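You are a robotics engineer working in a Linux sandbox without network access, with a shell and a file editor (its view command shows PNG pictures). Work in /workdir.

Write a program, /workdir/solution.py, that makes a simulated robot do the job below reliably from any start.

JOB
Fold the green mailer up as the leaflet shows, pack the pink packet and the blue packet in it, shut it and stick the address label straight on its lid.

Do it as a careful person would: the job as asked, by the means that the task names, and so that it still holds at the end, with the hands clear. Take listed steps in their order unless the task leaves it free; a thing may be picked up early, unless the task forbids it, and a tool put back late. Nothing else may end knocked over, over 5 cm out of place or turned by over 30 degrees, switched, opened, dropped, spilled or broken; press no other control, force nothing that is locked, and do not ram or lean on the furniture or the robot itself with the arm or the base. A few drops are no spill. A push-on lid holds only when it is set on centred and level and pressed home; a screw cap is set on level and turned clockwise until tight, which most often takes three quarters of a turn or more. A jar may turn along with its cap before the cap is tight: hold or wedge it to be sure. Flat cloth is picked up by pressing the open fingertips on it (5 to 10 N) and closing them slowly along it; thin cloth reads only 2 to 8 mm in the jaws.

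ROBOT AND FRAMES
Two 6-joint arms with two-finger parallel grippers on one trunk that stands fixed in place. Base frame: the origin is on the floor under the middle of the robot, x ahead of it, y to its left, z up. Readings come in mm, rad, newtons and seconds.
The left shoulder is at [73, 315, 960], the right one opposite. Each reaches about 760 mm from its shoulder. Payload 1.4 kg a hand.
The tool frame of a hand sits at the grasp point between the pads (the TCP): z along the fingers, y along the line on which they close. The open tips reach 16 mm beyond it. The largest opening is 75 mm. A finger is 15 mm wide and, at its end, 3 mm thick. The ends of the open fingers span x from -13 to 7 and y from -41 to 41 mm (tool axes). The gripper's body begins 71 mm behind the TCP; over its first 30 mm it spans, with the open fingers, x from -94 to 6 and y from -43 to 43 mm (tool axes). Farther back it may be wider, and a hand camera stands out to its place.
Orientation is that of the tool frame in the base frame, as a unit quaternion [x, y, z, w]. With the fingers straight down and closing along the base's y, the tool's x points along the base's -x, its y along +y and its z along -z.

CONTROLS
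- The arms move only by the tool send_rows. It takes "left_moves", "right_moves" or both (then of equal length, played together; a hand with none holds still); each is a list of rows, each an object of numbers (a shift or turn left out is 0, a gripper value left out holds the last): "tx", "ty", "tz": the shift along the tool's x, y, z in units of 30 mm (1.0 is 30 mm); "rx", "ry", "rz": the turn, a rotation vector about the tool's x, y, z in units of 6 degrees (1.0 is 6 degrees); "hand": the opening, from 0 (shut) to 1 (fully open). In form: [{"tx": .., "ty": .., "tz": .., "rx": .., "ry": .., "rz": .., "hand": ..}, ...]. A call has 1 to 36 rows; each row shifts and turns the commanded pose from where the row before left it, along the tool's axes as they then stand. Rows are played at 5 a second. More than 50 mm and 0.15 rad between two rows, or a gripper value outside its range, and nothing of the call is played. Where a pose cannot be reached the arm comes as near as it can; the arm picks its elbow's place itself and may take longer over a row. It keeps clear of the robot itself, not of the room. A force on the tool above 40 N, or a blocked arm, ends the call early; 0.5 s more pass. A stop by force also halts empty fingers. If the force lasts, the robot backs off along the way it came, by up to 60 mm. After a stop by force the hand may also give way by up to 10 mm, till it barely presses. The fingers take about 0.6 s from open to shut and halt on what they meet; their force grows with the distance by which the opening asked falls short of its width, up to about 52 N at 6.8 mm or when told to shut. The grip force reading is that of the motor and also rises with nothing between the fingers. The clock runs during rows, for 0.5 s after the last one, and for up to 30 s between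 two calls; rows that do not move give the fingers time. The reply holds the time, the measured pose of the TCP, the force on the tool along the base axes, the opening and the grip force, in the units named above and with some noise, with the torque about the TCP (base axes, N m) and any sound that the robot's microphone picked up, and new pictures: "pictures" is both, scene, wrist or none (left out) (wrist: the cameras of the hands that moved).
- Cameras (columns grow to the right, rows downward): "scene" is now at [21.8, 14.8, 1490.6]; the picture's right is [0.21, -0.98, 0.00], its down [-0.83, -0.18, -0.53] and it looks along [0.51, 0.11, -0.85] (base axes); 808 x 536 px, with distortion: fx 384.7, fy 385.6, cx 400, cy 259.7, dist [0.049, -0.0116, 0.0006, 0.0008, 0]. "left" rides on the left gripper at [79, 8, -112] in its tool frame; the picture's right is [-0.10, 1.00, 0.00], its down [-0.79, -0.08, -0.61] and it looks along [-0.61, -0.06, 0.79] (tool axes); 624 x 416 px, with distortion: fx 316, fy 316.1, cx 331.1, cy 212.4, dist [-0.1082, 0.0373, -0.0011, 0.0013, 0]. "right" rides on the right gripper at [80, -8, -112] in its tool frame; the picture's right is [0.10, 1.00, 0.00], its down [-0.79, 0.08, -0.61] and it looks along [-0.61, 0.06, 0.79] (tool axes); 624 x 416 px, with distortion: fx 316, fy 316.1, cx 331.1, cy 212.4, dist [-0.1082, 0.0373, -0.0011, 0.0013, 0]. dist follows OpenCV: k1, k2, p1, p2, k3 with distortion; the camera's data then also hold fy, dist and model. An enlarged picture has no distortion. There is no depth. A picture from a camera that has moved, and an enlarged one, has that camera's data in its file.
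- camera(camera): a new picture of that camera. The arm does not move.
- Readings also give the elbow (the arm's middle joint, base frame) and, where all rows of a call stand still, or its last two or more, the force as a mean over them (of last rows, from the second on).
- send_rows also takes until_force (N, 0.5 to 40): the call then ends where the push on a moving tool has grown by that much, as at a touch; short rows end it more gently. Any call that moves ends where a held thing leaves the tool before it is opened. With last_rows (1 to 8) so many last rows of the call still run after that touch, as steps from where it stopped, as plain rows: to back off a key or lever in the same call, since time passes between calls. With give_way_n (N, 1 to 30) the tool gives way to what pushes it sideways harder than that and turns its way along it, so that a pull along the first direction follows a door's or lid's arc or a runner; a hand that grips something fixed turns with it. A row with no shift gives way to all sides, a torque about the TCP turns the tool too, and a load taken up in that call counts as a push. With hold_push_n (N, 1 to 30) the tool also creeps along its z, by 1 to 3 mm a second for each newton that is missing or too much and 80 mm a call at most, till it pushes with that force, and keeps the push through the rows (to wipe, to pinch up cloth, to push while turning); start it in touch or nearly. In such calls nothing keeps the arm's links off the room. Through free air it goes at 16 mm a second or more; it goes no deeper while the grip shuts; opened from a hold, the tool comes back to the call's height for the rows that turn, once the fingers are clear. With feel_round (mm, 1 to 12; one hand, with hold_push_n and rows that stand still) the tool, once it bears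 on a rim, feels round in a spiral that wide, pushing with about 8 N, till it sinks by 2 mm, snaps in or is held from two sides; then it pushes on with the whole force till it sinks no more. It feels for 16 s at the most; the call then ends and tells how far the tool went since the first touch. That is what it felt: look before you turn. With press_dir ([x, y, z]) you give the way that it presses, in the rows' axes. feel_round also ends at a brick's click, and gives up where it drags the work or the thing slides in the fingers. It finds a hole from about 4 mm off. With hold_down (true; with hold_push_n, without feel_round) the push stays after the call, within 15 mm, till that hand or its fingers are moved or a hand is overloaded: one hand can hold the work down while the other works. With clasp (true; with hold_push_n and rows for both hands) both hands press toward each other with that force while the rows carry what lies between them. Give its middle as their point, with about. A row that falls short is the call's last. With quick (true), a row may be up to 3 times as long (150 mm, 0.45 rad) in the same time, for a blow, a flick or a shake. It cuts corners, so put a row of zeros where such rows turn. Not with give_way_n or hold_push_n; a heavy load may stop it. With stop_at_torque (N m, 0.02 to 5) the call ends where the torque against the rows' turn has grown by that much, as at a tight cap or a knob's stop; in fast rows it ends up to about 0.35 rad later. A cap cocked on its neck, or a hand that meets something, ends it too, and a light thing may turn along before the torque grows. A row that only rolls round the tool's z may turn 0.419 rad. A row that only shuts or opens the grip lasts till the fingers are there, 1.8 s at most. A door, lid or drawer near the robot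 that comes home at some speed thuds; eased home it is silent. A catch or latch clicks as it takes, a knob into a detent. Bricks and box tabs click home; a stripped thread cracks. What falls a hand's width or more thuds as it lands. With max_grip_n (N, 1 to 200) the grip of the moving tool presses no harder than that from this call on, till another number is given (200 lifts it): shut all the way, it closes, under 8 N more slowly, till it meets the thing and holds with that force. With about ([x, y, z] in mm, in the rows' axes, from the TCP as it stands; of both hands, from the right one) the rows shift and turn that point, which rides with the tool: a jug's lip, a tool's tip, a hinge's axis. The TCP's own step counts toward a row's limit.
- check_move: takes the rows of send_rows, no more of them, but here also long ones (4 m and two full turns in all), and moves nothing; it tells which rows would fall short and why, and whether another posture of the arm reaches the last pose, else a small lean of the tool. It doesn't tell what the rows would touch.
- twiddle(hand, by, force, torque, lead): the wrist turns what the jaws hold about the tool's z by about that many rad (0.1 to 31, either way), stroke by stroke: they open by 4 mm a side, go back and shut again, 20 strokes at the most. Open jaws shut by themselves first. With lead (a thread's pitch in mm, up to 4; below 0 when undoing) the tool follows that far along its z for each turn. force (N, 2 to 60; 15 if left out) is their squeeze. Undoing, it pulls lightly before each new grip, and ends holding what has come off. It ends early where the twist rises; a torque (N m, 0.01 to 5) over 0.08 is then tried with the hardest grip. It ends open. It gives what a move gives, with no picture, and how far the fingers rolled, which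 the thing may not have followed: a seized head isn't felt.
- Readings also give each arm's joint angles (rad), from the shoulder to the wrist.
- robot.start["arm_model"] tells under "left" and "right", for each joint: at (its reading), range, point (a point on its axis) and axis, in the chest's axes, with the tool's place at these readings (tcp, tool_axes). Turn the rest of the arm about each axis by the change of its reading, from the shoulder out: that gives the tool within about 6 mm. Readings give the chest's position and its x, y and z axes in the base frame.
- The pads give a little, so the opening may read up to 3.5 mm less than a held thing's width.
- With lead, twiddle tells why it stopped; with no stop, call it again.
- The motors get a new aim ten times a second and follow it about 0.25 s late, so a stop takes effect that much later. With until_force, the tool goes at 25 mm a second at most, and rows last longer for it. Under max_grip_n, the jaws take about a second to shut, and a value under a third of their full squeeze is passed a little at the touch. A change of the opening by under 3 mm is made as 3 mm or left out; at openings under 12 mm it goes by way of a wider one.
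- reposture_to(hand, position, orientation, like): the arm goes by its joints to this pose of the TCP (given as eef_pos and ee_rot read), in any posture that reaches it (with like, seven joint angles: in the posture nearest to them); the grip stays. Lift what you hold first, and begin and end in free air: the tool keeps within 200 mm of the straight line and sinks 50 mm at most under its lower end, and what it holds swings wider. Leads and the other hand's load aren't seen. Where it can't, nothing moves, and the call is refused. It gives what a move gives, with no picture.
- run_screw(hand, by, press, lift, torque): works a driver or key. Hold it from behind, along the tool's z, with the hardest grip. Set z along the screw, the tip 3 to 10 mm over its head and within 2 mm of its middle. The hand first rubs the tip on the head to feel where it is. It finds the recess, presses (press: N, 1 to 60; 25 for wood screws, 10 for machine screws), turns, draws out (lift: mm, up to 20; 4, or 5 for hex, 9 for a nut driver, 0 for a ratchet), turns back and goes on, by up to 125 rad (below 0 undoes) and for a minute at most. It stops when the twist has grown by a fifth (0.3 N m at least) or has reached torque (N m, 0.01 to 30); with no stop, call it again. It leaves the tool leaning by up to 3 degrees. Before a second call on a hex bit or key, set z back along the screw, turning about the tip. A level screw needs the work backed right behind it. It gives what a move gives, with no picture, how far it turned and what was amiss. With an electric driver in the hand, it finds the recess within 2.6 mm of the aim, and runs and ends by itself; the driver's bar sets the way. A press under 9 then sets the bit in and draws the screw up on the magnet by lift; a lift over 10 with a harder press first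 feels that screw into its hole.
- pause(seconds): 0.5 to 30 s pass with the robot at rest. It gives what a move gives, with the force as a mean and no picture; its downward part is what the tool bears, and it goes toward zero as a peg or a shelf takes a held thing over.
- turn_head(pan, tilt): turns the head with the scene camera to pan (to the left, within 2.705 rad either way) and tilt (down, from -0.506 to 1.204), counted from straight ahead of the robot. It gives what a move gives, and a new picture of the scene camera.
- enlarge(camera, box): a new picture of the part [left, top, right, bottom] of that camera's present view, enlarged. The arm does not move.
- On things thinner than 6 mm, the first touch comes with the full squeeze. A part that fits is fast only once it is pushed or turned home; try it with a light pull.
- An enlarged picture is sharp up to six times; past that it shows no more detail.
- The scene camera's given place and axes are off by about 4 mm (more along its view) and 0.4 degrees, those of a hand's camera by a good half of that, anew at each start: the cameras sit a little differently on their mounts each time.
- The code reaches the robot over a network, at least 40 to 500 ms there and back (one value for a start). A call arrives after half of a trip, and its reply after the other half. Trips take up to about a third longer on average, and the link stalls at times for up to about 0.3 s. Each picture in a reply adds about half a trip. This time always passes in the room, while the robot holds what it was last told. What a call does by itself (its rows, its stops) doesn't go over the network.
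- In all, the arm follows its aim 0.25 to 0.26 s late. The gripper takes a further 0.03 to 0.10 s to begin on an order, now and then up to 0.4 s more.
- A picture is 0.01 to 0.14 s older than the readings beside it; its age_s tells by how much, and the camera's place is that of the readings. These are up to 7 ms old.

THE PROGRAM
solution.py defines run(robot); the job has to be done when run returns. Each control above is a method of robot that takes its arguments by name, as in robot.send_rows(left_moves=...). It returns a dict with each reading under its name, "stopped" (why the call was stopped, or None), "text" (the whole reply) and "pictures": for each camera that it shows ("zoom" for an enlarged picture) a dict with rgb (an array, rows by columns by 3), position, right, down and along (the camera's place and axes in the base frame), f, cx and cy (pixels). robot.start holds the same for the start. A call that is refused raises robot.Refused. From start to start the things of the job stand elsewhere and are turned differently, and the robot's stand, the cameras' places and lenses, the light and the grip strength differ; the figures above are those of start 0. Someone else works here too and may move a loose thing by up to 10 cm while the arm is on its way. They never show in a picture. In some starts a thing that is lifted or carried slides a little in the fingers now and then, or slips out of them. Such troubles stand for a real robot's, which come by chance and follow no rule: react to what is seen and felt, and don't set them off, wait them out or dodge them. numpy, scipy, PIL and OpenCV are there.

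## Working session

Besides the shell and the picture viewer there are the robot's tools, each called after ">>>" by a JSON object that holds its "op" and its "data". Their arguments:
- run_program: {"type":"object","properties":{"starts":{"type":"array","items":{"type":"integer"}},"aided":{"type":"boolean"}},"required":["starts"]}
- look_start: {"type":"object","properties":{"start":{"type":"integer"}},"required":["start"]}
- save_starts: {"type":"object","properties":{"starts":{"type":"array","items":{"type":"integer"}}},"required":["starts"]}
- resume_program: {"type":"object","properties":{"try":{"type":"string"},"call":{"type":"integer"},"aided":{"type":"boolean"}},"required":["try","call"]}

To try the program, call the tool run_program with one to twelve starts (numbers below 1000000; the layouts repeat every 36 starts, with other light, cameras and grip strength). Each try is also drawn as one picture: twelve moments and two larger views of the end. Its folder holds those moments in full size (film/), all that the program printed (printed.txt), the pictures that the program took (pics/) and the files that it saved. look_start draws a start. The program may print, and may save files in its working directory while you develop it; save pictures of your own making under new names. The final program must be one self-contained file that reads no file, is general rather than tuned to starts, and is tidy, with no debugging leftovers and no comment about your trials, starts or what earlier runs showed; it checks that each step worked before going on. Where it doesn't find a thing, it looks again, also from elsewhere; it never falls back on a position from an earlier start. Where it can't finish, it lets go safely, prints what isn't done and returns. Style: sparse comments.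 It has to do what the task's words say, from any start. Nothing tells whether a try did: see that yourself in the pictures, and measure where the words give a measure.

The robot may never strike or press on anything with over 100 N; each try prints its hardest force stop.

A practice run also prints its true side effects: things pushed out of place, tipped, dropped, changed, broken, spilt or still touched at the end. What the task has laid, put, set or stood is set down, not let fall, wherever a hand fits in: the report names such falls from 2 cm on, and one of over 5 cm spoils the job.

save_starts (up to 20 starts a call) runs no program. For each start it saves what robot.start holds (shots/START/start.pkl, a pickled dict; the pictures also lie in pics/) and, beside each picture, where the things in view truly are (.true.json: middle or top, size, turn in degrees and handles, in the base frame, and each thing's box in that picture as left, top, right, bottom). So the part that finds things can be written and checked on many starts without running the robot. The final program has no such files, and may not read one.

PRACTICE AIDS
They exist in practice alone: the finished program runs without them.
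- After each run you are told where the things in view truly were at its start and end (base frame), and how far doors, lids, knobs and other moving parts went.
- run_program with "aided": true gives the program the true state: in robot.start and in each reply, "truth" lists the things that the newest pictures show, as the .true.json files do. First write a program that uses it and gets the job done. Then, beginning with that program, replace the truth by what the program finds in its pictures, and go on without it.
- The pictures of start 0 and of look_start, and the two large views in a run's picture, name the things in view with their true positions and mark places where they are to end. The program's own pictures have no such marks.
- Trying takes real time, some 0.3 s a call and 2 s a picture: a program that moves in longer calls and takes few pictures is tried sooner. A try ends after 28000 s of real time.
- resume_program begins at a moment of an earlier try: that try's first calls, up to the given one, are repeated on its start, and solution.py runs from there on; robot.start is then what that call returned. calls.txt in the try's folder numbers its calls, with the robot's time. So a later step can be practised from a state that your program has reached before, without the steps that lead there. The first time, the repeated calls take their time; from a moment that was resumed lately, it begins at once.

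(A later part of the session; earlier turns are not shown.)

```bash
cd /workdir && cat src/fold.py
```

```text
def rested(place, angles):
    return shifted(place, UP * (TABLE + CARD / 2 - apply(place, card_points(tuple(angles.items())))[:, 2].min()))


def side_wall(side):
    return ("base", *((part, side) for part in ("outer", "top", "inner", "front ear", "back ear")))


PIN = [(20, -10, 45), (35, 15, 55), (0, -40, 30), (90, -20, 130)]
# The three crease angles of a side wall; the hand's lean and opening; its push on the card and toward the box.
ROLL = [(40, 0, 0, 55, 0, 0.8, 0), (58, 2, 1, 55, 0, 1.3, 0), (76, 3, 2, 55, 0, 1.5, 0), (90, 6, 5, 55, 0, 2.2, 0),
        (91, 8, 7, 55, 70, 2.3, 0), (92, 18, 15, 50, 70, 3.2, 0), (89, 30, 25, 45, 70, 3.4, -0.5), (85, 42, 35, 40, 70, 3.6, -0.3),
        (83, 54, 45, 34, 68, 3.8, 0), (83, 63, 55, 26, 60, 4.0, 1), (84, 70, 65, 18, 50, 4.0, 2.5), (86, 76, 72, 10, 38, 4.0, 3.5)]


class Folder(Arranger):
    def nudging(self, angles, panel, along, depth, R, opening=0.0, finger=0, free=1, moments=None):
        """A fingertip on a panel's outer face, `depth` in from its edge, holding its crease at that angle."""
        angles = {**self.angles, **angles}
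        _, crease, away, _ = PANELS[panel]
        T = panel_pose(panel, angles)
        out, normal = T[:3, :2] @ away, T[:3, 2]
        edge = apply(T, [*(crease + np.multiply(away, panel_size(panel)[1]) + along * np.abs(away[::-1])), 0])
        flanks = np.concatenate([(FINGER[4:8] * [1, s, 1] - TIP) @ R.T for s in ([finger] if finger else [1, -1])])
        ride = np.clip(np.arctan2(flanks @ normal, flanks @ out).max(), 0, 1.2) if R[:, 2] @ out < 0 else 0
        corner = 5.5 * abs(R[:, 0] @ normal) + (1.2 if finger else 2.5) * abs(R[:, 1] @ normal)
        tip = edge - depth * (math.cos(ride) * out + math.sin(ride) * normal) - corner * normal
        contact = edge if ride else tip
        moments = {panel: crease_moment(panel, angles[panel], self.angles[panel]), **(moments or {})}
        levers = np.array([cross(axis, contact - point) for point, axis in (crease_line(name, angles) for name in moments)])
        force = np.linalg.solve(levers.T @ levers + 60 * np.eye(3), levers.T @ list(moments.values()))
        at, turned = TIP + [0, finger * (opening / 2 + 1.2), 0], self.place[:3, :3]
        axes = np.array([normal, out, cross(normal, out)]) @ turned.T
        return Touch(self.place @ posed(R, tip, at), opening, turned @ force, at, (), axes, free, depth + 10)

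    def pinning(self, side, u, right, back, spin):
        pose = self.place @ posed(leaning(right, back, spin, side), [side * u, 0, CARD + 2])
        return {self.hand(side): Touch(pose, force=-20 * UP, near=25)}

    def lift_front(self):
        """With one fingertip pressed on the base and the other against the front wall's edge, tip the hand till the crease gives."""
        def spanning(tilt, finger, v, height, push, side, u, lean):
            at = TIP + [0, side * finger * 36.5, 0]
            pose = self.place @ posed(turn([-1, 0, 0], tilt) @ leaning(lean, 0, 90, side), [side * u, v, height + 5 * abs(sin(lean))], at)
            return {self.hand(side): Touch(pose, 72, -push * UP, at, ("base", "front"))}

        states = (-6, 1, -131, 44, 0), (-2.5, -1, -45, 3, 23), (29, -1, -45, 3, 23)
        way = self.prepare("lift the front wall", lambda *s: [self.stage(spanning(*state, *s)) for state in states],
                           [(45, 28, 65), (0, -10, 30)], ways=[(1,), (-1,)])
        arm = self.hand(way[0])
        self.approach(arm, spanning(-6, 1, -131, 4, 0, *way)[arm], 40 * UP, self.glance)
        self.glide(spanning(-6, 1, -130, 0, 0.5, *way), spanning(-6, 1, -118, 0.5, 0, *way), step=2)
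        self.settle(arm, tries=1)
        self.snap("nudged", arm.name)
        level = spanning(*states[1], *way)[arm]
        self.glide({arm: backed(level, NONE)}, {arm: level._replace(at=0.83 * level.at + 0.17 * TIP)}, rows=4)
        self.hold(arm, 3, 0, max_grip_n=14)
        self.snap("shut", arm.name)
        if arm.opening < 55:
            raise Failed("the finger missed the front wall's edge")
        with suppress(Failed):
            self.glide(*[{arm: spanning(tilt, *states[2][1:], *way)[arm]._replace(opening=0)} for tilt in range(2, 30, 3)])
        self.snap("tipped", arm.name)
        self.hold(arm, 2, 1)
        self.glide(spanning(24, -1, -45, 6, 0, *way), spanning(10, -1, -52, 55, 0, *way), rows=3, max_grip_n=200)
        self.angles["front"] = 10

    def raise_front(self):
        left, right = self.arms

        def pushed(angle, u, entry, lean, back, *pin):
            lean, depth = np.interp(angle, [22, 80], [entry, lean]), np.interp(angle, [3, 16, 35, 60], [0, 8, 8, 15])
            touch = self.nudging({"front": angle}, "front", u, depth - 6 * abs(sin(lean)) * (angle < 20), leaning(lean, back, 90), 32, 1)
            held = Touch(self.place @ posed(leaning(*pin, -1), [-18, 32, CARD + 2]), force=-20 * UP, near=25)
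            return self.stage({right: touch, left: held}, {"front": angle})

        def stages(*settings):
            course = [pushed(angle, *settings) for angle in (rest, 90, 158)]
            return [self.stage({right: backed(course[0].hands[right], -10 * self.place[:3, 1])}), *course]

        rest = self.angles["front"]
        settings = self.prepare("raise the front wall", stages, [(35, 20, 55), (0, -15, 15), (25, 0, 45), (-30, -45, -25)] + PIN[1:])
        first = pushed(rest, *settings).hands
        self.press({left: first[left]})
        self.glance()
        first = pushed(rest, *settings).hands
        self.approach(right, backed(first[right], -10 * self.place[:3, 1]), 45 * UP)
        self.glide({right: first[right]}, step=4)
        self.guide([{right: pushed(a, *settings).hands[right]} for a in (*range(22, 143, 12), 150, 158) if a > rest],
                   give=4, astray=11.5, optional=2)
        self.snap("front", "right")
        self.robot.pause(seconds=18)
        self.angles.update({"front": 93, ("front ear", 1): -22, ("front ear", -1): -22})
        free = backed(pushed(85, *settings).hands[right], NONE)
        self.glide({right: pushed(128, *settings).hands[right]}, {right: free}, {right: backed(free, -45 * free.pose[:3, 2])}, rows=3)
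        self.leave(left, 80 * UP)

    def raise_back(self):
        """Break the back crease by lifting the base, take the lid while it hangs in the air, and pull the back wall over by it."""
        left, right = self.arms
        broken, tipped_by = 30.0, min(45, self.angles["base"])

        def lifting(angle, u, slant, *pin):
            angles = {"base": angle, "back": angle, "front": np.interp(angle, [tipped_by + 10, 58], [self.angles["front"], 46])}
            axes = (self.place @ panel_pose("base", angles))[:3, [2, 1, 0]].T
            force = axes[0] * (crease_moment("back", angle, tipped_by) / 118 + 0.2)
            held = Touch(self.place @ posed(leaning(*pin, -1), [-45, 76, CARD + 2]), force=-14 * UP, near=25)
            pinch = self.front_grip(self.place, angles, u, slant)._replace(force=force, axes=axes, free=1)
            return self.stage({right: pinch, left: held}, angles)

        def both(place, angles, u, slant, v, skew, loaded=False):
            angles = {**self.angles, "base": 0, **angles}
            lid = place @ panel_pose("lid", angles) @ gripping(-62.5, v, -skew)
            crease = apply(inverse(lid) @ place, crease_line("lid", angles)[0] + [u, 0, 0])
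            wall = (place @ panel_pose("back", angles))[:3, [2, 1, 0]].T
            bend = crease_moment("back", angles["back"], broken) + np.interp(angles["back"], [140, 157], [0, 130])
            unbend = crease_moment("lid", angles["lid"], 0)
            pushes = [(bend - unbend) / 63, min(-bend / 118 - 0.5, (bend - unbend) / 63 * cos(angles["back"]))]
            force = np.linalg.lstsq([wall[0], place[:3, 2]], pushes, rcond=None)[0] * loaded
            counter = -force * [1, 1, angles["back"] < 80] - loaded * UP * (angles["back"] >= 80)
            pinch = self.front_grip(place, angles, u, slant)._replace(force=counter, axes=place[:3, [1, 0, 2]].T, free=1)
            return self.stage({left: Touch(lid, 0, force, crease, ("lid", ("wing", -1)), wall, 1), right: pinch}, angles, place)

        def taking(tilt, roll, yaw, pull, sag, *grips, swung=1.0):
            R = turn(UP, swung * yaw) @ turn([0, 1, 0], roll) @ turn([-1, 0, 0], tilt + 0.8 * roll + broken)
            angles = {**self.angles, "base": 0, "front": 85 - sag, "back": broken}
            return both(rested(self.place @ posed(R, [0, -59 - pull, 0], [0, -59, 0]), angles), angles, *grips)

        def bending(angle, *grips):
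            angles = {"front": np.interp(angle, [95, 157], [82, 66]), "back": angle, "lid": np.interp(angle, [95, 157], [0, -50])}
            return both(self.place, angles, *grips, loaded=True)

        def lowering(share, take, *grips):
            angles = {**take.angles, "front": 82, "back": 80}
            angles = {name: angle + share * (angles[name] - angle) for name, angle in take.angles.items()}
            return both(rested(blend(take.place, self.place, share), angles), angles, *grips, loaded=True)

        def stages(*settings):
            take, grips = taking(*settings), settings[5:]
            wide = take.hands[left]._replace(opening=WIDEST)
            eased = both(self.place, {"back": 92, "lid": -22}, *grips)
            out = backed(eased.hands[left], -85 * eased.hands[left].pose[:3, 2], opening=WIDEST)
            passed = [taking(*settings, swung=share)._replace(hands={}) for share in (0.35, 0.7)]
            passed += [stage._replace(hands={right: stage.hands[right]})
                       for stage in (lifting(58, *grips[:2], 0, 0, 0), taking(*settings, swung=0))]
            reaching = [take._replace(hands={**take.hands, left: t}) for t in (wide, backed(wide, -85 * take.place[:3, 0]))]
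            pulling = [lowering(0.35, take, *grips), lowering(0.7, take, *grips), bending(110, *grips), bending(157, *grips)]
            return [*reaching, *pulling, eased._replace(hands={left: out}), *passed]

        hang_ranges = [(5, -5, 30), (15, 0, 35), (0, -40, 40), (0, -60, 100), (15, 0, 30)]
        grip_ranges = [(10, -30, 50), (25, -10, 45), (180, 160, 205), (20, -10, 40)]
        settings = self.prepare("raise the back wall", stages, hang_ranges + grip_ranges)
        grips = settings[5:]
        pin = self.plan("break the back crease", lambda *s: [lifting(a, *grips[:2], *s) for a in (tipped_by, 58)],
                        [(40, 15, 60), (0, -30, 40), (60, -30, 130)])
        first = lifting(tipped_by, *grips[:2], *pin).hands
        self.grasp(right, first[right], -60 * first[right].pose[:3, 2], check=self.glance)
        self.press({left: first[left]}, -70 * first[left].pose[:3, 2])
        self.guide([{right: lifting(a, *grips[:2], *pin).hands[right]} for a in np.linspace(tipped_by + 8, 58, 6)], limit=3)
        self.snap("broken")
        self.glide(*[{right: backed(lifting(a, *grips[:2], *pin).hands[right], NONE)} for a in (48, 39, broken)])
        target, rests, eased = self.place, self.angles, lifting(broken, *grips[:2], *pin)
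        drawn, take = taking(*settings, swung=0), taking(*settings)
        try:
            self.angles = eased.angles
            self.leave(left, -90 * first[left].pose[:3, 2])
            self.rest(left)
            self.glide(*[{right: stage.hands[right]._replace(force=0.4 * UP)} for stage in (drawn, take)])
            self.settle(right, tries=1)
            if right.opening < 1:
                raise Failed("the blank slipped from the fingers")
            self.place, self.angles = take.place, take.angles
            hanging = fit_card(self.card_view(take.place), take.place, take.angles, right.pose[:3, 3])
            self.noted("glance", self.seen, hanging)
            self.noted("lid off", (inverse(take.hands[left].pose) @ both(hanging.place, hanging.angles, *grips).hands[left].pose)[:3, 3])
            if sound(hanging):
                self.place, self.angles = hanging.place, hanging.angles
            self.grasp(left, both(self.place, {}, *grips).hands[left], -85 * take.place[:3, 0], WIDEST)
        except Failed:
            self.withdraw(left)
            if right.opening >= 1:
                self.glide({right: drawn.hands[right]}, {right: backed(eased.hands[right], NONE)}, step=8)
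            raise
        finally:
            self.place, self.angles = target, rests
        self.glide(*[lowering(share, take, *grips).hands for share in np.linspace(0.1, 1, 10)])
        self.snap("down")
        self.angles.update({"base": 0, "back": 92, "lid": -22, ("back ear", 1): -22, ("back ear", -1): -22})
        self.guide([bending(angle, *grips).hands for angle in (90, 104, 118, 130, 140, 149, 157)], limit=4, give=10, optional=2)
        self.snap("bent")
        self.robot.pause(seconds=18)
        rest = both(target, {}, *grips).hands
        self.glide(rest, rows=8)
        self.leave(left, -85 * rest[left].pose[:3, 2], WIDEST)
        self.leave(right, 65 * UP, 30)

    def fold_ear(self, wall, side):
        arm, ear, way = self.hand(side), (wall + " ear", side), 1 if wall == "back" else -1
        start = self.angles[ear]

        def touch(angle, right, back, spin, swing):
            R = turn(UP, -side * way * swing * (1 - angle / 145)) @ leaning(right, back, spin, side)
            push = self.nudging({ear: angle, wall: upright(angle)}, ear, way * 81, np.interp(angle, [0, 50], [17, 20]), R)
            return push._replace(force=0.85 * push.force - UP * np.interp(angle, [60, 110], [0, 1.2]))

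        def upright(angle):
            return np.interp(angle, [0, 60], [self.angles[wall], 90])

        def stages(*settings):
            first, holder = touch(start, *settings[:4]), self.pinning(-side, *settings[4:])
            return [self.stage({arm: backed(first, 30 * first.axes[1] - 10 * first.axes[0]), **holder})] + [
                self.stage({arm: touch(a, *settings[:4]), **holder}, {ear: a, wall: upright(a)}) for a in (start, 40, 90, 145)]

        leans = [(45, 25, 72), (-10, -35, 35), (-40, -100, 130), (0, -30, 30)]
        others = [(*lean, *(liked for liked, _, _ in PIN)) for lean in ((50, 0, -80, 0), (65, 0, 20, 0))]
        lean, pin = np.split(np.array(self.prepare("fold an ear", stages, leans + PIN, others)), 2)
        self.press(self.pinning(-side, *pin))
        self.glance()
        first = touch(start, *lean)
        self.approach(arm, backed(first, -10 * first.axes[0]), 30 * first.axes[1])
        self.guide([{arm: touch(angle, *lean)} for angle in np.linspace(start, 145, 11)[1:]], limit=3, give=1.5, astray=15)
        self.robot.pause(seconds=6)
        self.snap("ear", arm.name)
        self.angles[ear] = self.angles[wall] = 82
        last = touch(62, *lean)
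        self.glide(*[{arm: touch(angle, *lean)} for angle in (125, 105, 85)], {arm: backed(last, NONE)})
        self.leave(arm, -30 * last.pose[:3, 2])
        self.rest(arm)
        self.leave(self.hand(-side), 70 * UP)

    def rock(self, side):
        """Bend a side flap up by tipping the box onto it."""
        arm = self.hand(side)

        def rocked(angle, u, slant, wall=self.angles["front"]):
            place = self.place @ tipped([side * 88.5, 0, CARD / 2], [0, side, 0], angle)
            grip = self.front_grip(place, {"front": wall}, u, slant, side)
            edge = apply(inverse(grip.pose) @ self.place, [side * 135, -50, 0])
            return self.stage({arm: grip._replace(force=-UP * min(4.5, angle / 4), at=edge)}, {("outer", side): angle}, place)

        most, *grip = self.prepare("tip the box", lambda most, *grip: [rocked(a, *grip) for a in (0, most / 2, most)],
                                   [(64, 50, 66), (0, -45, 45), (-10, -35, 25)])
        level, angles = rocked(0, *grip).hands[arm], np.linspace(0, most, 7)
        self.grasp(arm, level, -60 * level.pose[:3, 2], 30, self.glance)
        self.glide(*[rocked(angle, *grip).hands for angle in angles[1:]])
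        self.snap("rocked")
        self.robot.pause(seconds=4)
        self.glide(*[{arm: backed(rocked(angle, *grip).hands[arm], NONE)} for angle in angles[-2::-1]], rocked(0, *grip, 92).hands)
        self.angles["outer", side] = sprung_back(most)
        self.leave(arm, 65 * UP, 30)

    def stand_back(self):
        """Draw the back wall upright by one of its ears, so that they lie low enough for the side walls to fold over them."""
        def drawn(angle, push, side, slant):
            ear = "back ear", side
            pose = self.place @ panel_pose(ear, {**self.angles, "back": angle}) @ gripping(side * 113, 97, -90 - side * slant, -side)
            return self.stage({self.hand(side): Touch(pose, force=-push * UP, on=(ear,))}, {"back": angle})

        def stages(*grip):
            first = drawn(start, 0, *grip)
            return [first._replace(hands={arm: t._replace(opening=30) for arm, t in first.hands.items()}), drawn(91, 3, *grip)]

        start = self.angles["back"]
        open_sides = [(side,) for side in (1, -1) if self.angles["top", side] < 20]
        grip = self.prepare("stand the back wall up", stages, [(25, 5, 45)], ways=open_sides)
        (arm, first), = drawn(start, 0, *grip).hands.items()
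        self.grasp(arm, first, -55 * first.pose[:3, 2], 30, self.glance)
        self.glide(drawn(91, 3, *grip).hands, rows=6)
        self.snap("stood", arm.name)
        self.angles["back"] = 89
        self.leave(arm, -55 * arm.goal[:3, 2], 24)

    def roll_side(self, side):
        """Raise a side flap and roll it over the ears; one that is curled already is first stood up by the outer finger."""
        arm = self.hand(side)
        outer, top, inner = (("outer", side), ("top", side), ("inner", side))
        curled = self.angles[top] + self.angles[inner] > 55

        def rolled(wall, strip, fold, lean, opening, push, inward, v, back, *pin):
            angles, R = {outer: wall, top: strip, inner: fold}, leaning(lean, back, 0, side)
            if push is None:
                touch = self.nudging(angles, outer, v, 25, R, opening, -side)
            else:
                touch = self.nudging(angles, inner, v, 22, R, opening, side, 1 + (strip > 25))
                touch = touch._replace(force=push * touch.axes[0] - inward * side * self.place[:3, 0])
            return self.stage({arm: touch._replace(on=(outer, top, inner)), **self.pinning(-side, *pin)}, angles)

        def stages(*settings):
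            first, *later = (rolled(*course[i], *settings) for i in (0, len(course) // 3, -5, -3, -1))
            holder, (v, back) = self.pinning(-side, *settings[2:]), settings[:2]
            locking = self.squeezing(side, v, back, 22, 4), backed(self.seating(side, 0), 12 * UP, force=-28 * UP)
            later += [self.stage({arm: touch, **holder}, dict.fromkeys((outer, top, inner), 90)) for touch in locking]
            return [self.stage({arm: backed(first.hands[arm], away - 8 * first.hands[arm].axes[0]), **holder}), *later]

        start, away = [self.angles[part] for part in (outer, top, inner)], 32 * side * self.place[:3, 0]
        if curled:
            course = [(wall, *start[1:], 55, 72, None, 0) for wall in np.linspace(min(start[0], 70), 88, 5)] + ROLL[8:]
        else:
            course = [(*start, 55, 0, 0, 0)]
            course += [(state[0], *np.maximum(state[1:3], start[1:]), *state[3:]) for state in ROLL if state[0] > min(start[0] + 5, 80)]
        settings = self.prepare("roll a side wall", stages, [(19, 12, 25), (-25, -45, -5)] + PIN)
        self.press(self.pinning(-side, *settings[2:]))
        self.glance()
        steps = [{arm: rolled(*state, *settings).hands[arm]} for state in course]
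        self.approach(arm, backed(steps[0][arm], -8 * steps[0][arm].axes[0]), away)
        upright = 5 if curled else -7
        self.guide(steps[1:upright], limit=1)
        self.snap("up", arm.name)
        self.guide(steps[upright:-3], limit=3)
        self.snap("over", arm.name)
        self.guide(steps[-3:], limit=3)
        self.snap("rolled", arm.name)
        self.lock_side(side, *settings[:2])
        self.angles.update({outer: 90, top: 90, inner: 90, ("front ear", side): 90, ("back ear", side): 90})
        if self.locked(-side):
            self.angles.update(front=90, back=90)
        self.rest(arm)
        self.leave(self.hand(-side), 70 * UP)

    def locked(self, side):
        return self.angles["inner", side] == 90

    def squeezing(self, side, v, back, lean, lift):
        pose = self.place @ posed(leaning(lean, back, 0, side), [side * 90, v, 26], TIP - [0, side * 4.5, 0])
        return Touch(pose, 0, lift * UP, on=side_wall(side))

    def seating(self, side, push, opening=0):
        return Touch(self.place @ posed(leaning(0, -49, 0, side), [side * 85.5, -44, 67], PALM), opening, -push * UP, PALM, side_wall(side))

    def lock_side(self, side, v, back):
        """Squeeze the rolled flap into a double wall, ease its tabs over the floor, and press them home with the palm."""
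        arm, level = self.hand(side), self.squeezing(side, v, back, 0, -1)
        self.clicks = 0
        self.glide({arm: level}, rows=6)
        for lean in (16, 22, 28):
            self.glide({arm: self.squeezing(side, v, back, lean, 4)}, {arm: level}, rows=5)
            if arm.opening < 11:
                break
        self.snap("squeezed", arm.name)
        if not 6 < arm.opening < 12:
            raise Failed("a side wall does not close")
        self.hold(arm, 3, 0, max_grip_n=9)
        self.glide({arm: self.seating(side, 10)}, rows=8)
        for push in (18, 23, 27, 30):
            self.glide({arm: self.seating(side, push)}, rows=3)
            self.noted("seat", push, arm.miss(PALM), arm.force)
            if self.clicks > 1:
                break
        self.snap("clicked", arm.name)
        self.glide({arm: self.seating(side, 22, 14)}, {arm: self.seating(side, 22, 20)}, {arm: self.seating(side, 0, 20)}, rows=3)
        self.glide({arm: backed(self.seating(side, 0, 20), 75 * UP)}, max_grip_n=200)
        if not self.clicks:
            raise Failed("the tabs of a side wall did not click")
```

```bash
cd /workdir && cat src/mover.py src/main.py
```

```text
class Mover(Body):
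    """Moves the hands among the things on the table."""

    def __init__(self, robot):
        super().__init__(robot)
        self.place, self.angles, self.table, self.room = np.eye(4), dict.fromkeys(PANELS, 0.0), None, None
        self.loose, self.others, self.cramped = {}, [], Counter()

    def furnish(self, *without):
        loose = [apply(T, SOLIDS[name]) for name, T in self.loose.items() if name not in without]
        self.room = Shape(*TRUNK.solids, *(apply(self.table, wall) for wall in WALLS), *loose, *self.others, pitch=2000)

    def on_table(self, points):
        """How far the points lie behind the table's front edge."""
        return apply(inverse(self.table), points)[..., 0] + DEPTH

    def hand(self, side):
        return self.right if side > 0 else self.left

    def stage(self, hands, angles=None, place=None):
        return Stage(hands, self.place if place is None else place, {**self.angles, **(angles or {})})

    def best(self, make, ranges, others=(), ways=((),)):
        """The room that the best of the ways leaves, and that way (a tuple of first arguments for make) with its settings."""
        found = []
        for way in ways:
            settings, least = choose(partial(make, *way), self.room, ranges, others)
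            found.append((least, [*way, *settings]))
            if least > 6:
                break
        return max(found, key=lambda f: f[0], default=(-math.inf, []))

    def approved(self, what, make, least, settings):
        self.planned(what, make, settings)
        if least < -4 - 2 * min(3, self.cramped[what]):
            self.cramped[what] += 1
            raise NoRoom(f"there is no room to {what}")
        return settings

    def plan(self, what, make, *choices, **more):
        return self.approved(what, make, *self.best(make, *choices, **more))

    def resting(self, arm):
        wall = 300 - apply(inverse(self.table), [290, 300, TABLE])[1]
        return Touch(posed(attitude(-15 * arm.side, 20), [290, min(420 * arm.side, wall - 125), 1040]))

    def rest(self, *arms):
        for arm in arms or self.arms:
            if gap(arm.goal, self.resting(arm).pose)[0] > 15:
                self.travel(arm, self.resting(arm))
                self.noted("rest", arm)
                self.relax(arm)

    def route(self, arm, touch, wanted):
        """Joint positions by which the arm gets to the pose, as clear of everything as may be."""
        other = self.hand(arm.side)
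        opening = max(touch.opening, arm.grip * WIDEST)

        def spare(q):
            hands = {arm: Touch(arm.true_pose(q), opening), other: Touch(other.goal, other.grip * WIDEST)}
            found = margins(self.stage(hands), self.room)
            return np.array([found["hands"]] + [found[f"{arm.name} {name}"] for name in ("trunk", "table", "room", "fingers", "card")])

        def lack(q):
            T = arm.true_pose(q)
            needed = np.min([least - 2 + 0.2 * gap(T, end)[0] for least, end in zip(given, ends)], axis=0)
            return np.maximum(np.minimum(needed, wanted) - spare(q), 0) @ [1, 0.5, 1, 2, 0.5, 1]

        ends = [arm.goal, touch.pose]
        poses = [shifted(T, d) for T in ends for k in (50, 120, 200) for d in (k * UP, -k * T[:3, 2], k * unit([-0.3, arm.side, 1]))]
        poses += [shifted(blend(*ends, 0.5), [x, y * arm.side, z]) for x, y, z in ((0, 0, 120), (0, 120, 80), (-80, 60, 160))]
        nodes = [arm.aim, arm.solve(touch.pose)] + [q for q in map(arm.solve, poses + [self.resting(arm).pose]) if arm.at_ease(q, 0.03)]
        given = [spare(q) for q in nodes[:2]]
        cost = np.linalg.norm((np.array(nodes)[:, None] - nodes) * [2, 2, 2, 1, 1, 1], axis=2) + 0.05
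        tried = set()
        while True:
            before, way = dijkstra(cost, indices=0, return_predecessors=True)[1], [1]
            while way[0]:
                way.insert(0, before[way[0]])
            new = [leg for leg in zip(way, way[1:]) if leg not in tried]
            if not new:
                self.noted("route", arm, sum(cost[leg] for leg in zip(way, way[1:])), way)
                return [nodes[i] for i in way]
            for i, j in new:
                along = np.linspace(nodes[i], nodes[j], int(cost[i, j] / 0.09) + 3)
                cost[i, j] = cost[j, i] = cost[i, j] + (max(map(lack, along)) / 5) ** 2
                tried |= {(i, j), (j, i)}

    def travel(self, arm, touch, clearance=24.0):
        way = self.route(arm, touch, clearance)
        path = [q for start, end in zip(way, way[1:]) for q in self.sweep(arm, start, end)]
        grips = np.where(np.arange(len(path)) < len(path) // 2, arm.grip, touch.opening / WIDEST)
        if not self.play({arm: arm.check(path)}, {arm: grips}, {arm: np.zeros((len(path), 6))}):
            raise Failed(f"the {arm.name} arm was stopped on its way")

    def glide(self, *steps, step=15.0, rows=1, pace=1, **options):
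        """Take the hands through these touches in straight lines, with their forces and openings."""
        arms = list(steps[0])
        paths, grips, leads = ({arm: [] for arm in arms} for _ in range(3))
        last = {arm: (arm.goal, arm.grip, arm.lead) for arm in arms}
        for hands in steps:
            sizes = [gap(last[arm][0], hands[arm].pose) for arm in arms]
            jaws = max(abs(t.opening - last[arm][1] * WIDEST) * t.force.any() for arm, t in hands.items())
            n = max(rows, *(math.ceil(max(d / step, a / 0.1, jaws / 6) / pace) for d, a in sizes))
            for arm in arms:
                touch, (T, grip, lead) = hands[arm], last[arm]
                last[arm] = touch.pose, touch.opening / WIDEST, arm.lean(arm.solve(touch.pose), touch.force, touch.at)
                for s in np.arange(1, n + 1) / n:
                    paths[arm] += arm.check([arm.solve(blend(T, touch.pose, s))])
                    grips[arm].append(min(1.0, max(0.0, grip + s * (last[arm][1] - grip))))
                    leads[arm].append(lead + s * (last[arm][2] - lead))
        if not self.play(paths, grips, leads, pace, **options):
            raise Failed("a hand was stopped")

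    def guide(self, steps, limit=5.0, give=5.0, astray=math.inf, optional=0):
        """Take the hands through these touches, pressing harder or less as they lag or run ahead; the last may be optional."""
        slip = {arm: np.zeros(3) for arm in steps[0]}
        extra = {arm: np.zeros(3) for arm in steps[0]}
        sent = []
        for hands, left in zip(steps, range(len(steps))[::-1]):
            for attempt in range(3 if left else 6):
                sent.append({arm: t._replace(pose=shifted(t.pose, slip[arm] @ t.axes), force=t.force + extra[arm] @ t.axes)
                             for arm, t in hands.items()})
                try:
                    self.glide(sent[-1], rows=1 if attempt else 2)
                except Failed:
                    if left >= optional:
                        raise
                    return self.glide(sent[-max(3, attempt + 2)], rows=3)
                lags = []
                for arm, t in hands.items():
                    miss, free = t.axes @ (apply(t.pose, t.at) - apply(arm.pose, t.at)), t.axes[:t.free]
                    lag = miss[:t.free] + slip[arm][:t.free]
                    slip[arm][t.free:] = np.clip(-miss[t.free:], -give, give)
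                    more = 0.8 * np.linalg.solve(free @ arm.give(t.at) @ free.T + np.eye(t.free), lag) + 0.04 * lag
                    extra[arm][:t.free] = np.clip(extra[arm][:t.free] + more, -limit, limit)
                    lags.append(np.linalg.norm(lag))
                    self.trace(arm, t, miss, extra[arm])
                    if abs(miss[1]) > astray and left >= optional:
                        raise Failed("a finger strays on the card")
                if max(lags) < (4 if left else 2):
                    break
            if max(lags) > 15 and left >= optional:
                raise Failed("the card does not follow the hand")

    def approach(self, arm, touch, away, check=None):
        """Bring the hand to the touch from that far away, without its force."""
        self.travel(arm, backed(touch, away))
        if check:
            check()
        self.glide(*[{arm: backed(touch, (left + 4 * touch.force.any()) * unit(away))} for left in (9, 4, 0)])
        self.settle(arm, tries=2)

    def press(self, hands, away=45 * UP):
        (arm, touch), = hands.items()
        self.approach(arm, touch, away)
        self.glide({arm: touch}, rows=4)

    def leave(self, arm, away, opening=None):
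        touch = Touch(arm.goal, arm.grip * WIDEST)
        steps = [touch, touch] if arm.lead.any() else []
        if opening is not None:
            touch = touch._replace(opening=opening)
            steps += [touch] * 3
        least = min(0, margins(self.stage({arm: touch}), self.room)[arm.name + " room"] - 4)
        for shift in strung(NONE, away, 20)[1:]:
            spare, q = margins(self.stage({arm: backed(touch, shift)}), self.room), arm.solve(shifted(touch.pose, shift))
            if spare[arm.name + " trunk"] < -8 or spare[arm.name + " room"] < least or arm.slack(q) < -0.02:
                break
            steps.append(backed(touch, shift))
        self.glide(*[{arm: t} for t in steps or [touch]], step=20)

    def withdraw(self, *arms):
        """Let go, draw the fingers out and go to rest, as far as each of these can be done."""
        busy = [arm for arm in arms if gap(arm.goal, self.resting(arm).pose)[0] > 15]
        for arm in sorted(busy, key=lambda arm: -arm.pose[2, 3]):
            with suppress(Failed, self.robot.Refused):
                self.relax(arm)
                gripped = arm.opening > 1
                away = np.maximum(-90 * arm.pose[:3, 2], [-90, -90, -10])
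                self.leave(arm, away, min(WIDEST, arm.opening + gripped * (22 if away[2] > 45 else 55)))
        for arm in busy:
            with suppress(Failed, self.robot.Refused):
                self.travel(arm, self.resting(arm)._replace(opening=arm.grip * WIDEST))
SIDES = {1: "right", -1: "left"}


class Worker(Labeller):
    def __init__(self, robot):
        super().__init__(robot)
        self.tries = Counter()

    def remaining(self):
        """The steps still to be done, each with its name and the creases that it works on, or None if the next follows at once."""
        angles = self.angles
        if not self.sightings:
            yield "find the things", self.calibrate, []
        if len(self.contacts) < 2:
            yield "lay the blank out", self.lay_out, []
        if angles["front"] < 12.5 - 1.5 * self.tries["lift the front wall"]:
            yield "lift the front wall", self.lift_front, ["front"]
        for wall, action, more in (("front", self.raise_front, []), ("back", self.raise_back, ["base"])):
            if angles[wall] < (76 if angles["back"] < 40 else 66) and max(angles[wall + " ear", side] for side in SIDES) < 40:
                yield f"raise the {wall} wall", action, [*more, wall, (wall + " ear", 1), (wall + " ear", -1)]
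        for side in (-1, 1):
            for wall in ("back", "front"):
                if angles[wall + " ear", side] < 65 and angles["outer", side] < 15:
                    yield f"fold the {SIDES[side]} {wall} ear", partial(self.fold_ear, wall, side), [(wall + " ear", side)]
        for side in (1, -1):
            bent = angles["outer", side] > 19 - 3 * self.tries[f"bend the {SIDES[side]} side up"]
            stooping = angles["back"] < (82 if bent else 86) - 3 * self.tries["stand the back wall up"]
            if stooping and angles["top", -1] < 20:
                yield "stand the back wall up", self.stand_back, []
            if not bent:
                yield f"bend the {SIDES[side]} side up", partial(self.rock, side), [("outer", side)]
            if not self.locked(side):
                yield f"lock the {SIDES[side]} side", partial(self.roll_side, side), [(part, side) for part in ("outer", "top", "inner")]
        for colour in PACKETS:
            if colour not in self.packed:
                yield f"pack the {colour} packet", partial(self.pack, colour), []
        if angles["lid"] < 61:
            for name, flap, side in (("right wing", ("wing", 1), 1), ("left wing", ("wing", -1), -1), ("tuck flap", "tuck", -1)):
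                if angles[flap] < 40 and angles["lid"] < 3 and not self.wings_in:
                    yield f"crease the {name}", partial(self.crease, flap, side), [flap]
            for side in SIDES:
                if side not in self.wings_in:
                    yield f"fold the {SIDES[side]} wing in", partial(self.flatten_wing, side), ["lid"]
            yield "tuck the lid in", self.shut_lid, ["lid", "tuck"]
        if angles["lid"] < 90:
            yield "press the lid shut", self.press_lid, ["lid"]
        if not self.label_hold:
            yield "take the label", self.take_label, None
        if not self.label_laid:
            yield "stick the label on", self.lay_label, []
        if not self.label_rubbed:
            yield "rub the label down", self.rub_label, []

    def work(self):
        while step := next(self.remaining(), None):
            name, action, creases = step
            self.tries[name] += 1
            if self.tries[name] > 5:
                raise Failed(f"five tries to {name} have failed")
            self.noted("step", name)
            try:
                action()
                if creases is None:
                    continue
                self.rest()
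            except (Failed, self.robot.Refused) as failure:
                print(f"Could not {name}: {failure}.")
                self.noted("failed", failure)
                self.withdraw(*self.arms)
            self.look(*creases or [])


def run(robot):
    worker = Worker(robot)
    try:
        worker.work()
    except (Failed, robot.Refused) as failure:
        worker.withdraw(*worker.arms)
        print(f"Stopped, as {failure}. Not done: {', '.join(name for name, _, _ in worker.remaining())}.")
```

```bash
cd /workdir && sed -n 150,352p src/core.py
```

```text
        heading = math.atan2(d[1], d[0])
        M = rot_z(-heading) @ T[:3, :3] @ DOWN
        tilt = math.atan2(M[0, 2], M[2, 2])
        r = math.hypot(d[0], d[1]) - 20 + 74 * math.sin(tilt)
        z = d[2] + 74 * math.cos(tilt)
        reach, fore = math.hypot(r, z), math.hypot(245, 60)
        bend = math.acos(max(-1.0, min(0.995, (reach ** 2 - 264 ** 2 - fore ** 2) / (2 * 264 * fore))))
        q2 = math.atan2(r, z) - math.atan2(fore * math.sin(bend), 264 + fore * math.cos(bend))
        q3 = bend + math.atan2(60, 245)
        return np.array([-s * heading, q2, q3, tilt + math.pi - q2 - q3,
                         math.pi / 2 - s * math.asin(M[1, 2]), s * math.atan2(M[1, 0], M[1, 1])])

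    def sag(self, q):
        T, (shoulder, elbow, wrist, knuckle) = self.links(q)
        out = np.array([math.cos(q[0]), -self.side * math.sin(q[0]), 0])
        mass = apply(T, [-35, 0, -105])
        lever = mass - knuckle
        weight = np.array([-lever[1], lever[0], 0]) * 0.00687
        turn = cross([-out[1], out[0], 0], wrist - knuckle) * self.side / 74
        g = np.array([0, (5.5 * elbow + 16.5 * wrist + 3.4 * knuckle + 6.9 * mass - 32.3 * shoulder) @ out / 1000 + 1.4,
                      0, (5.6 * knuckle + 6.87 * mass - 12.47 * wrist) @ out / 1000,
                      weight @ turn, -self.side * weight @ T[:3, 2]])
        return np.radians(g * [0, 0.04, 0, 0.33, 0.35, 0.1] + np.tanh(g / 0.03) * [0, 0, 0, 0.09, 0.05, 0.15])

    def true_pose(self, q, way=0.0):
        return self.base @ self.links(q + self.offset + self.sag(q) - [0.0023 * way, 0, 0, 0, 0, 0])[0]

    def solve(self, T):
        q = self.joints_for(inverse(self.base) @ T) - self.offset
        return q - self.sag(q)

    def levers(self, q, at=TIP):
        """Joint torques (N m) per newton at a tool point."""
        T, (shoulder, elbow, wrist, knuckle) = self.links(q)
        s, p = self.side, apply(T, at)
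        across = np.array([s * math.sin(q[0]), math.cos(q[0]), 0])
        axes = [[0, 0, -s], across, across, across, s * cross(across, wrist - knuckle) / 74, -s * T[:3, 2]]
        return cross(np.transpose(axes), (p - [self.shoulder, shoulder, elbow, wrist, knuckle, knuckle]).T).T / 1000

    def lean(self, q, force, at=TIP):
        """How far the command must lead the joints for the tool point to exert this force."""
        return self.levers(q, at) @ force * (1 / STIFFNESS + FLEX)

    def give(self, at=TIP):
        """How far (mm) a tool point yields to each newton."""
        J = self.levers(self.q, at)
        return 1000 * J.T @ (J / STIFFNESS[:, None])

    def miss(self, at=TIP):
        return apply(self.goal, at) - apply(self.pose, at)

    def slack(self, q):
        """Distance (rad) to the nearest joint limit."""
        return min((q - Q_LOW).min(), (Q_HIGH - q).min())

    def stretch(self, q):
        """How much farther (mm) the arm could reach."""
        return 64.5 * max(0, q[2] + min(0, self.offset[2]) - 0.24) ** 2

    def at_ease(self, q, slack):
        return self.slack(q) > slack and self.stretch(q) > 3

    def check(self, qs):
        if min(map(self.slack, qs)) < -0.025:
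            raise Failed(f"the {self.name} arm does not reach")
        return qs

    @property
    def loaded(self):
        return self.q - FLEX * (self.aim + self.lead - self.q) * STIFFNESS * self.lead.any()

    @property
    def pose(self):
        return self.true_pose(self.loaded, self.way[0])

    @property
    def goal(self):
        return self.true_pose(self.aim)


class Body:
    """The robot, commanded in true poses."""

    clicks = 0

    def __init__(self, robot):
        self.robot = robot
        self.left, self.right = self.arms = Arm("left"), Arm("right")
        self.take(robot.start)
        for arm in self.arms:
            self.resync(arm)

    def take(self, reply):
        self.reply = reply
        self.clicks += str(reply.get("heard")).count("click")
        for arm in self.arms:
            n = arm.name
            if n + "_eef_pos" not in reply:
                continue
            arm.read = frame(Rotation.from_quat(reply[n + "_ee_rot"]).as_matrix(), reply[n + "_eef_pos"])
            arm.q = np.array(reply[n + "_joint angles"])[[0, 1, 3, 4, 5, 6]]
            arm.force = np.array(reply.get(n + "_mean force", reply[n + "_wrist_force"]))
            arm.opening = reply[n + "_opening"]
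        return reply

    def resync(self, arm):
        arm.sent, arm.aim, arm.trim, arm.lead = arm.read.copy(), arm.q.copy(), np.zeros(6), np.zeros(6)

    def relax(self, arm):
        """Make the pose that the hand has reached its commanded one."""
        orientation, joints = Rotation.from_matrix(arm.read[:3, :3]).as_quat().tolist(), np.insert(arm.q, 2, 0).tolist()
        with suppress(self.robot.Refused):
            self.robot.reposture_to(hand=arm.name, position=arm.read[:3, 3].tolist(), orientation=orientation, like=joints)
            self.resync(arm)

    def rows(self, arm, steps):
        out = []
        for q, grip, lead in steps:
            arm.way = np.clip(arm.way + (q - arm.aim) / 0.004, -1, 1)
            arm.trim = arm.trim * np.exp(-np.abs(q - arm.aim) / 0.05)
            arm.aim, arm.lead = q, lead
            T = arm.links(q + arm.trim + LAG * arm.way + lead)[0]
            step = inverse(arm.sent) @ T
            arm.sent = T
            values = np.r_[step[:3, 3] / 30, np.degrees(rot_log(step[:3, :3])) / 6]
            row = dict(zip(("tx", "ty", "tz", "rx", "ry", "rz"), values.tolist()))
            if grip is not None:
                row["hand"] = arm.grip = float(grip)
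            out.append(row)
        return out

    def parted(self, paths, grips, leads, pace):
        """Each arm's (joints, grip, lead) row by row, with long steps cut up."""
        n = len(next(iter(paths.values())))
        steps = {a: [(a.aim, None, a.lead)] for a in paths}
        for i in range(n):
            ends = {a: (qs[i], leads[a][i] if a in leads else a.lead) for a, qs in paths.items()}
            starts = {a: steps[a][-1] for a in paths}
            sizes = [gap(a.links(starts[a][0] + starts[a][2])[0], a.links(q + lead)[0]) for a, (q, lead) in ends.items()]
            swings = [np.abs(q - starts[a][0]).max() / 0.2 for a, (q, _) in ends.items()]
            parts = math.ceil(max(1, *swings, *(max(d / 36, turn / 0.11) for d, turn in sizes)) / pace)
            for arm, (q, lead) in ends.items():
                q0, _, lead0 = starts[arm]
                grip = grips[arm][i] if np.ndim(grips.get(arm)) else grips.get(arm)
                steps[arm] += [(q0 + (q - q0) * k / parts, grip, lead0 + (lead - lead0) * k / parts)
                               for k in range(1, parts + 1)]
        return {a: rows[1:] for a, rows in steps.items()}

    def play(self, paths, grips=None, leads=None, pace=1, **options):
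        """Play joint paths of equal length, one per arm."""
        steps = self.parted(paths, grips or {}, leads or {}, pace)
        count = max(map(len, steps.values()))
        for i in range(0, count, 36):
            moves = {a.name + "_moves": self.rows(a, rows[i:i + 36]) for a, rows in steps.items()}
            reply = self.take(self.robot.send_rows(**moves, quick=pace > 1, **options))
            if reply["stopped"]:
                steps = {arm: steps.get(arm, [(arm.aim, None, arm.lead)] * count) for arm in self.arms}
                for arm in self.arms:
                    self.resync(arm)
                # Card that eases between open jaws ends a call like a lost load; the rest is played on.
                eased = re.search(r"row (\d+).*held thing", reply["text"])
                if not eased:
                    return False
                rest = {arm: list(zip(*rows[i + int(eased[1]) - 1:])) for arm, rows in steps.items()}
                return self.play(*({arm: parts[k] for arm, parts in rest.items()} for k in range(3)), pace, **options)
            if "out of reach" in reply["text"]:
                for arm in paths:
                    self.relax(arm)
                return False
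        return True

    def sweep(self, arm, start, end):
        """A path that is straight in joint space, and slow at both ends."""
        distance, angle = gap(arm.links(start)[0], arm.links(end)[0])
        n = math.ceil(max(np.abs(end - start).max() / 0.1, distance / 32, angle / 0.1, 1))
        speeds = np.r_[0.35, 0.7, np.ones(n - 1), 0.6, 0.3, 0.1]
        return list(start + np.outer(np.cumsum(speeds) / speeds.sum(), end - start))

    def hold(self, arm, rows=1, grip=None, **options):
        return self.play({arm: [arm.aim] * rows}, {arm: grip}, **options)

    def settle(self, *arms, tolerance=1.0, tries=4):
        """Work the joints against their friction until the free hands stand where they were sent."""
        for _ in range(tries):
            late = [a for a in arms if gap(a.true_pose(a.q), a.goal)[0] > tolerance]
            if not late:
                break
            for arm in late:
                miss = arm.aim - arm.q
                off, way = np.abs(miss) > 0.0012, np.sign(miss)
                further = off & (arm.way * way > 0.9)
                arm.trim = np.clip(np.where(further, arm.trim + 0.8 * miss, arm.trim * np.where(off, 0.5, 1)), -0.02, 0.02)
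                arm.way = np.where(off, way, arm.way)
            if not self.play({a: [a.aim] for a in late}):
                raise Failed("a hand is blocked")


def aimed(point, z, x, at=TIP):
    """Pose with the fingers along z, the camera side toward x and the tool point `at` on point."""
    z = unit(z)
    x = unit(np.asarray(x, float) - np.dot(x, z) * z)
    R = np.column_stack([x, cross(z, x), z])
    return frame(R, np.asarray(point, float) - R @ at)
```

```bash
cd /workdir && ls runs | tail -30; ls runs/101_start362 ; cat runs/101_start362/printed.txt; cat build.py final.py
```

```text
096_start82
096_start98
096_start99
097_start98
098_start98
099_start98
100_start111
100_start112
100_start115
100_start116
100_start121
100_start123
100_start126
100_start128
100_start129
100_start138
100_start141
100_start155
101_start360
101_start361
101_start362
101_start365
101_start366
101_start369
101_start370
101_start372
101_start374
101_start376
101_start377
101_start379
calls.txt
film
film.png
pics
printed.txt
solution.py
Could not lay the blank out: the pink packet is not in the fingers.
Could not lay the blank out: there is no room to carry the pink packet.
Could not lock the left side: a hand was stopped.
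Could not lock the left side: the card does not follow the hand.
Could not lock the left side: the card does not follow the hand.
Could not lock the left side: a side wall does not close.
Could not lock the left side: a side wall does not close.
Stopped, as five tries to lock the left side have failed. Not done: lock the left side, pack the pink packet, pack the blue packet, crease the right wing, crease the left wing, crease the tuck flap, fold the right wing in, fold the left wing in, tuck the lid in, press the lid shut, take the label, stick the label on, rub the label down.
"""build.py [extra parts] [@RUN[.start]:checkpoint ...] [-until] [limit=SECONDS]"""
import sys,glob,pickle
MAIN='core blank shape plan sight mover survey pack arrange fold lid label main'.split()
A=sys.argv[1:]; parts=MAIN+['dev3']+[a for a in A if a[0] not in '@-' and '=' not in a]; until=[a[1:] for a in A if a[0]=='-']; R={}
opt=dict(a.split('=') for a in A if '=' in a)
for a in A:
    if a[0]=='@':
        run,ck=a[1:].split(':'); run,_,start=run.partition('.'); d=glob.glob(f'/workdir/runs/{int(run):03d}_start{start or "*"}')[0]
        R[start]=(int(run),ck); print('resume',d,'call',pickle.load(open(f'{d}/ck_{ck}.pkl','rb'))[0])
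s='\n\n'.join(open(f'/workdir/src/{n}.py').read() for n in parts)+f'\nRESUME={R!r}\nUNTIL={until[0] if until else None!r}\nLIMIT={opt.get("limit",6000)}\nQUIET={opt.get("quiet",0)}\n'
open(opt.get('out','/workdir/solution.py'),'w').write(s)
"""final.py [out]: the program without the development hooks"""
import re,sys,ast,collections
MAIN='core blank shape plan sight mover survey pack arrange fold lid label main'.split()
s=open('/workdir/src/head.txt').read()+'\n\n'.join(open(f'/workdir/src/{n}.py').read().rstrip('\n')+'\n' for n in MAIN)
s=re.sub(r'(?m)^ *self\.(snap|trace|planned|noted)\(.*\n|^ *self\.seen = view\n','',s)
s=s.replace('def approved(self, what, make, ','def approved(self, what, ').replace('self.approved(what, make, ','self.approved(what, ')
assert not re.search(r'snap|noted|self\.seen|self\.trace|planned\(',s)
tree=ast.parse(s); used=collections.Counter(); made=[]
for n in ast.walk(tree):
    if isinstance(n,ast.Name): used.update([n.id]) if isinstance(n.ctx,ast.Load) else made.append(n.id)
    elif isinstance(n,ast.Attribute): used.update([n.attr]) if isinstance(n.ctx,ast.Load) else made.append(n.attr)
    elif isinstance(n,(ast.FunctionDef,ast.ClassDef)): made.append(n.name)
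    elif isinstance(n,ast.alias): made.append(n.asname or n.name)
print('unused',sorted({m for m in made if not used[m]}))
for f in ast.walk(tree):
    if isinstance(f,(ast.FunctionDef,ast.Lambda)):
        loads={n.id for n in ast.walk(f) if isinstance(n,ast.Name) and isinstance(n.ctx,ast.Load)}
        idle=[a for a in [a.arg for a in f.args.args]+[n.id for n in ast.walk(f) if isinstance(n,ast.Name) and isinstance(n.ctx,ast.Store)] if a not in loads and a!='_']
        if idle: print('idle',getattr(f,'name','lambda'),f.lineno,idle)
L=s.split('\n'); print(len(L),'lines',len(s),'chars; over 120:',sum(len(l)>120 for l in L),'over 140:',sum(len(l)>140 for l in L),'max',max(map(len,L)))
open(sys.argv[1] if sys.argv[1:] else '/workdir/solution.py','w').write(s)
```

View /workdir/runs/101_start362/film.png

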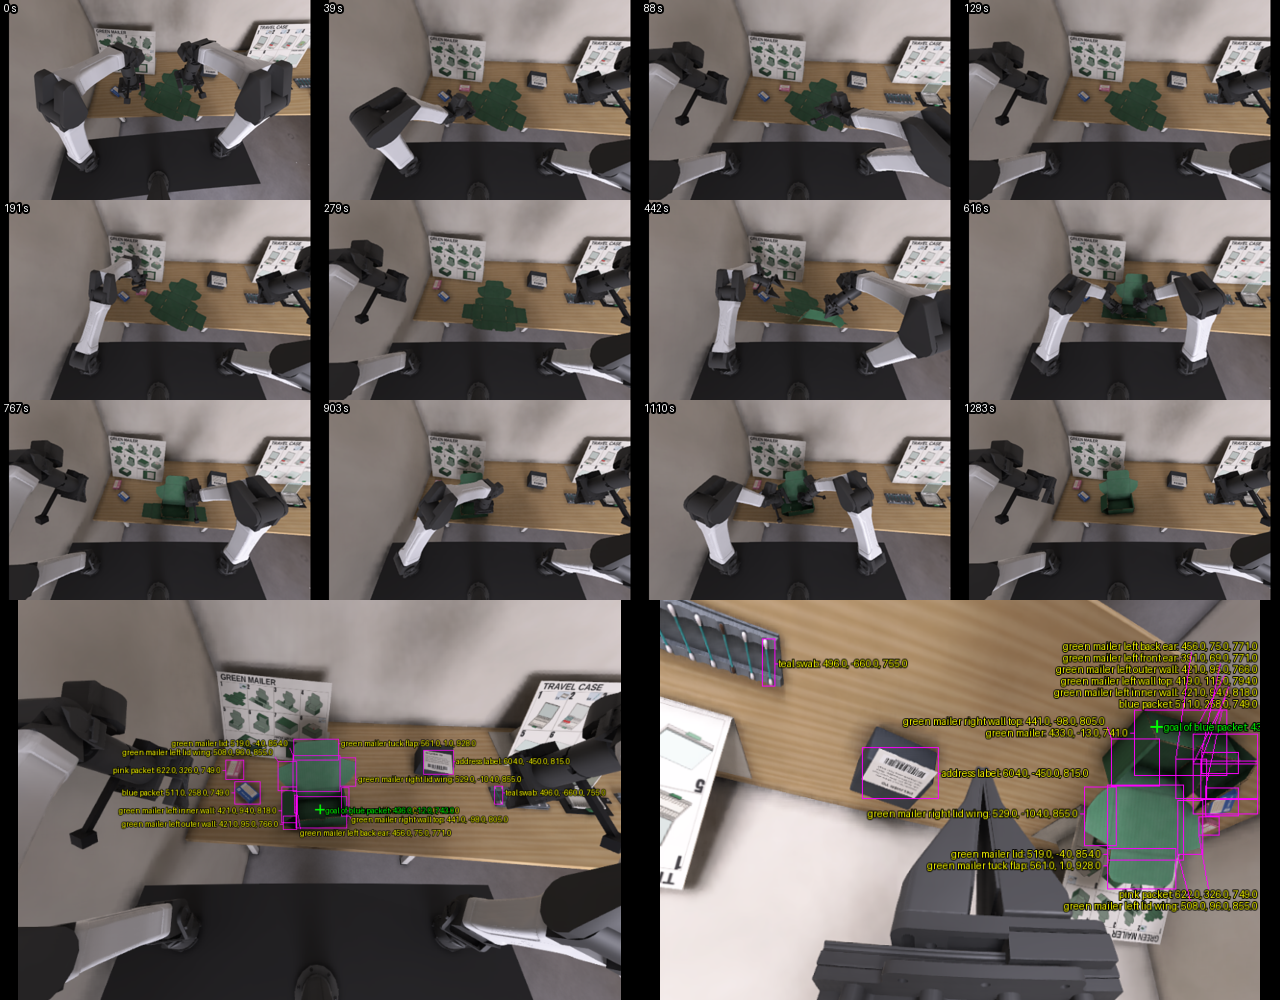

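```bash
cd /workdir && grep -n -i "stop\|click" runs/101_start362/calls.txt | head -40; wc -l runs/101_start362/calls.txt; sed -n 1,3p runs/101_start362/calls.txt | cut -c1-400; ls runs/101_start362/film; ls runs/101_start362/pics | tail -50
```

```text
644 runs/101_start362/calls.txt
1 1.2 s turn_head
2 4.9 s send_rows
3 5.9 s reposture_to
00_0s.png
01_39s.png
02_88s.png
03_129s.png
04_191s.png
05_279s.png
06_442s.png
07_616s.png
08_767s.png
09_903s.png
10_1110s.png
11_1283s.png
376_zoom.json
376_zoom.png
381_zoom.json
381_zoom.png
405_zoom.json
405_zoom.png
407_zoom.json
407_zoom.png
417_zoom.json
417_zoom.png
419_zoom.json
419_zoom.png
430_zoom.json
430_zoom.png
433_zoom.json
433_zoom.png
440_zoom.json
440_zoom.png
444_zoom.json
444_zoom.png
481_zoom.json
481_zoom.png
484_zoom.json
484_zoom.png
493_zoom.json
493_zoom.png
495_zoom.json
495_zoom.png
504_zoom.json
504_zoom.png
511_zoom.json
511_zoom.png
549_zoom.json
549_zoom.png
555_zoom.json
555_zoom.png
576_zoom.json
576_zoom.png
581_zoom.json
581_zoom.png
617_zoom.json
617_zoom.png
622_zoom.json
622_zoom.png
661_zoom.json
661_zoom.png
665_zoom.json
665_zoom.png
702_zoom.json
702_zoom.png
```

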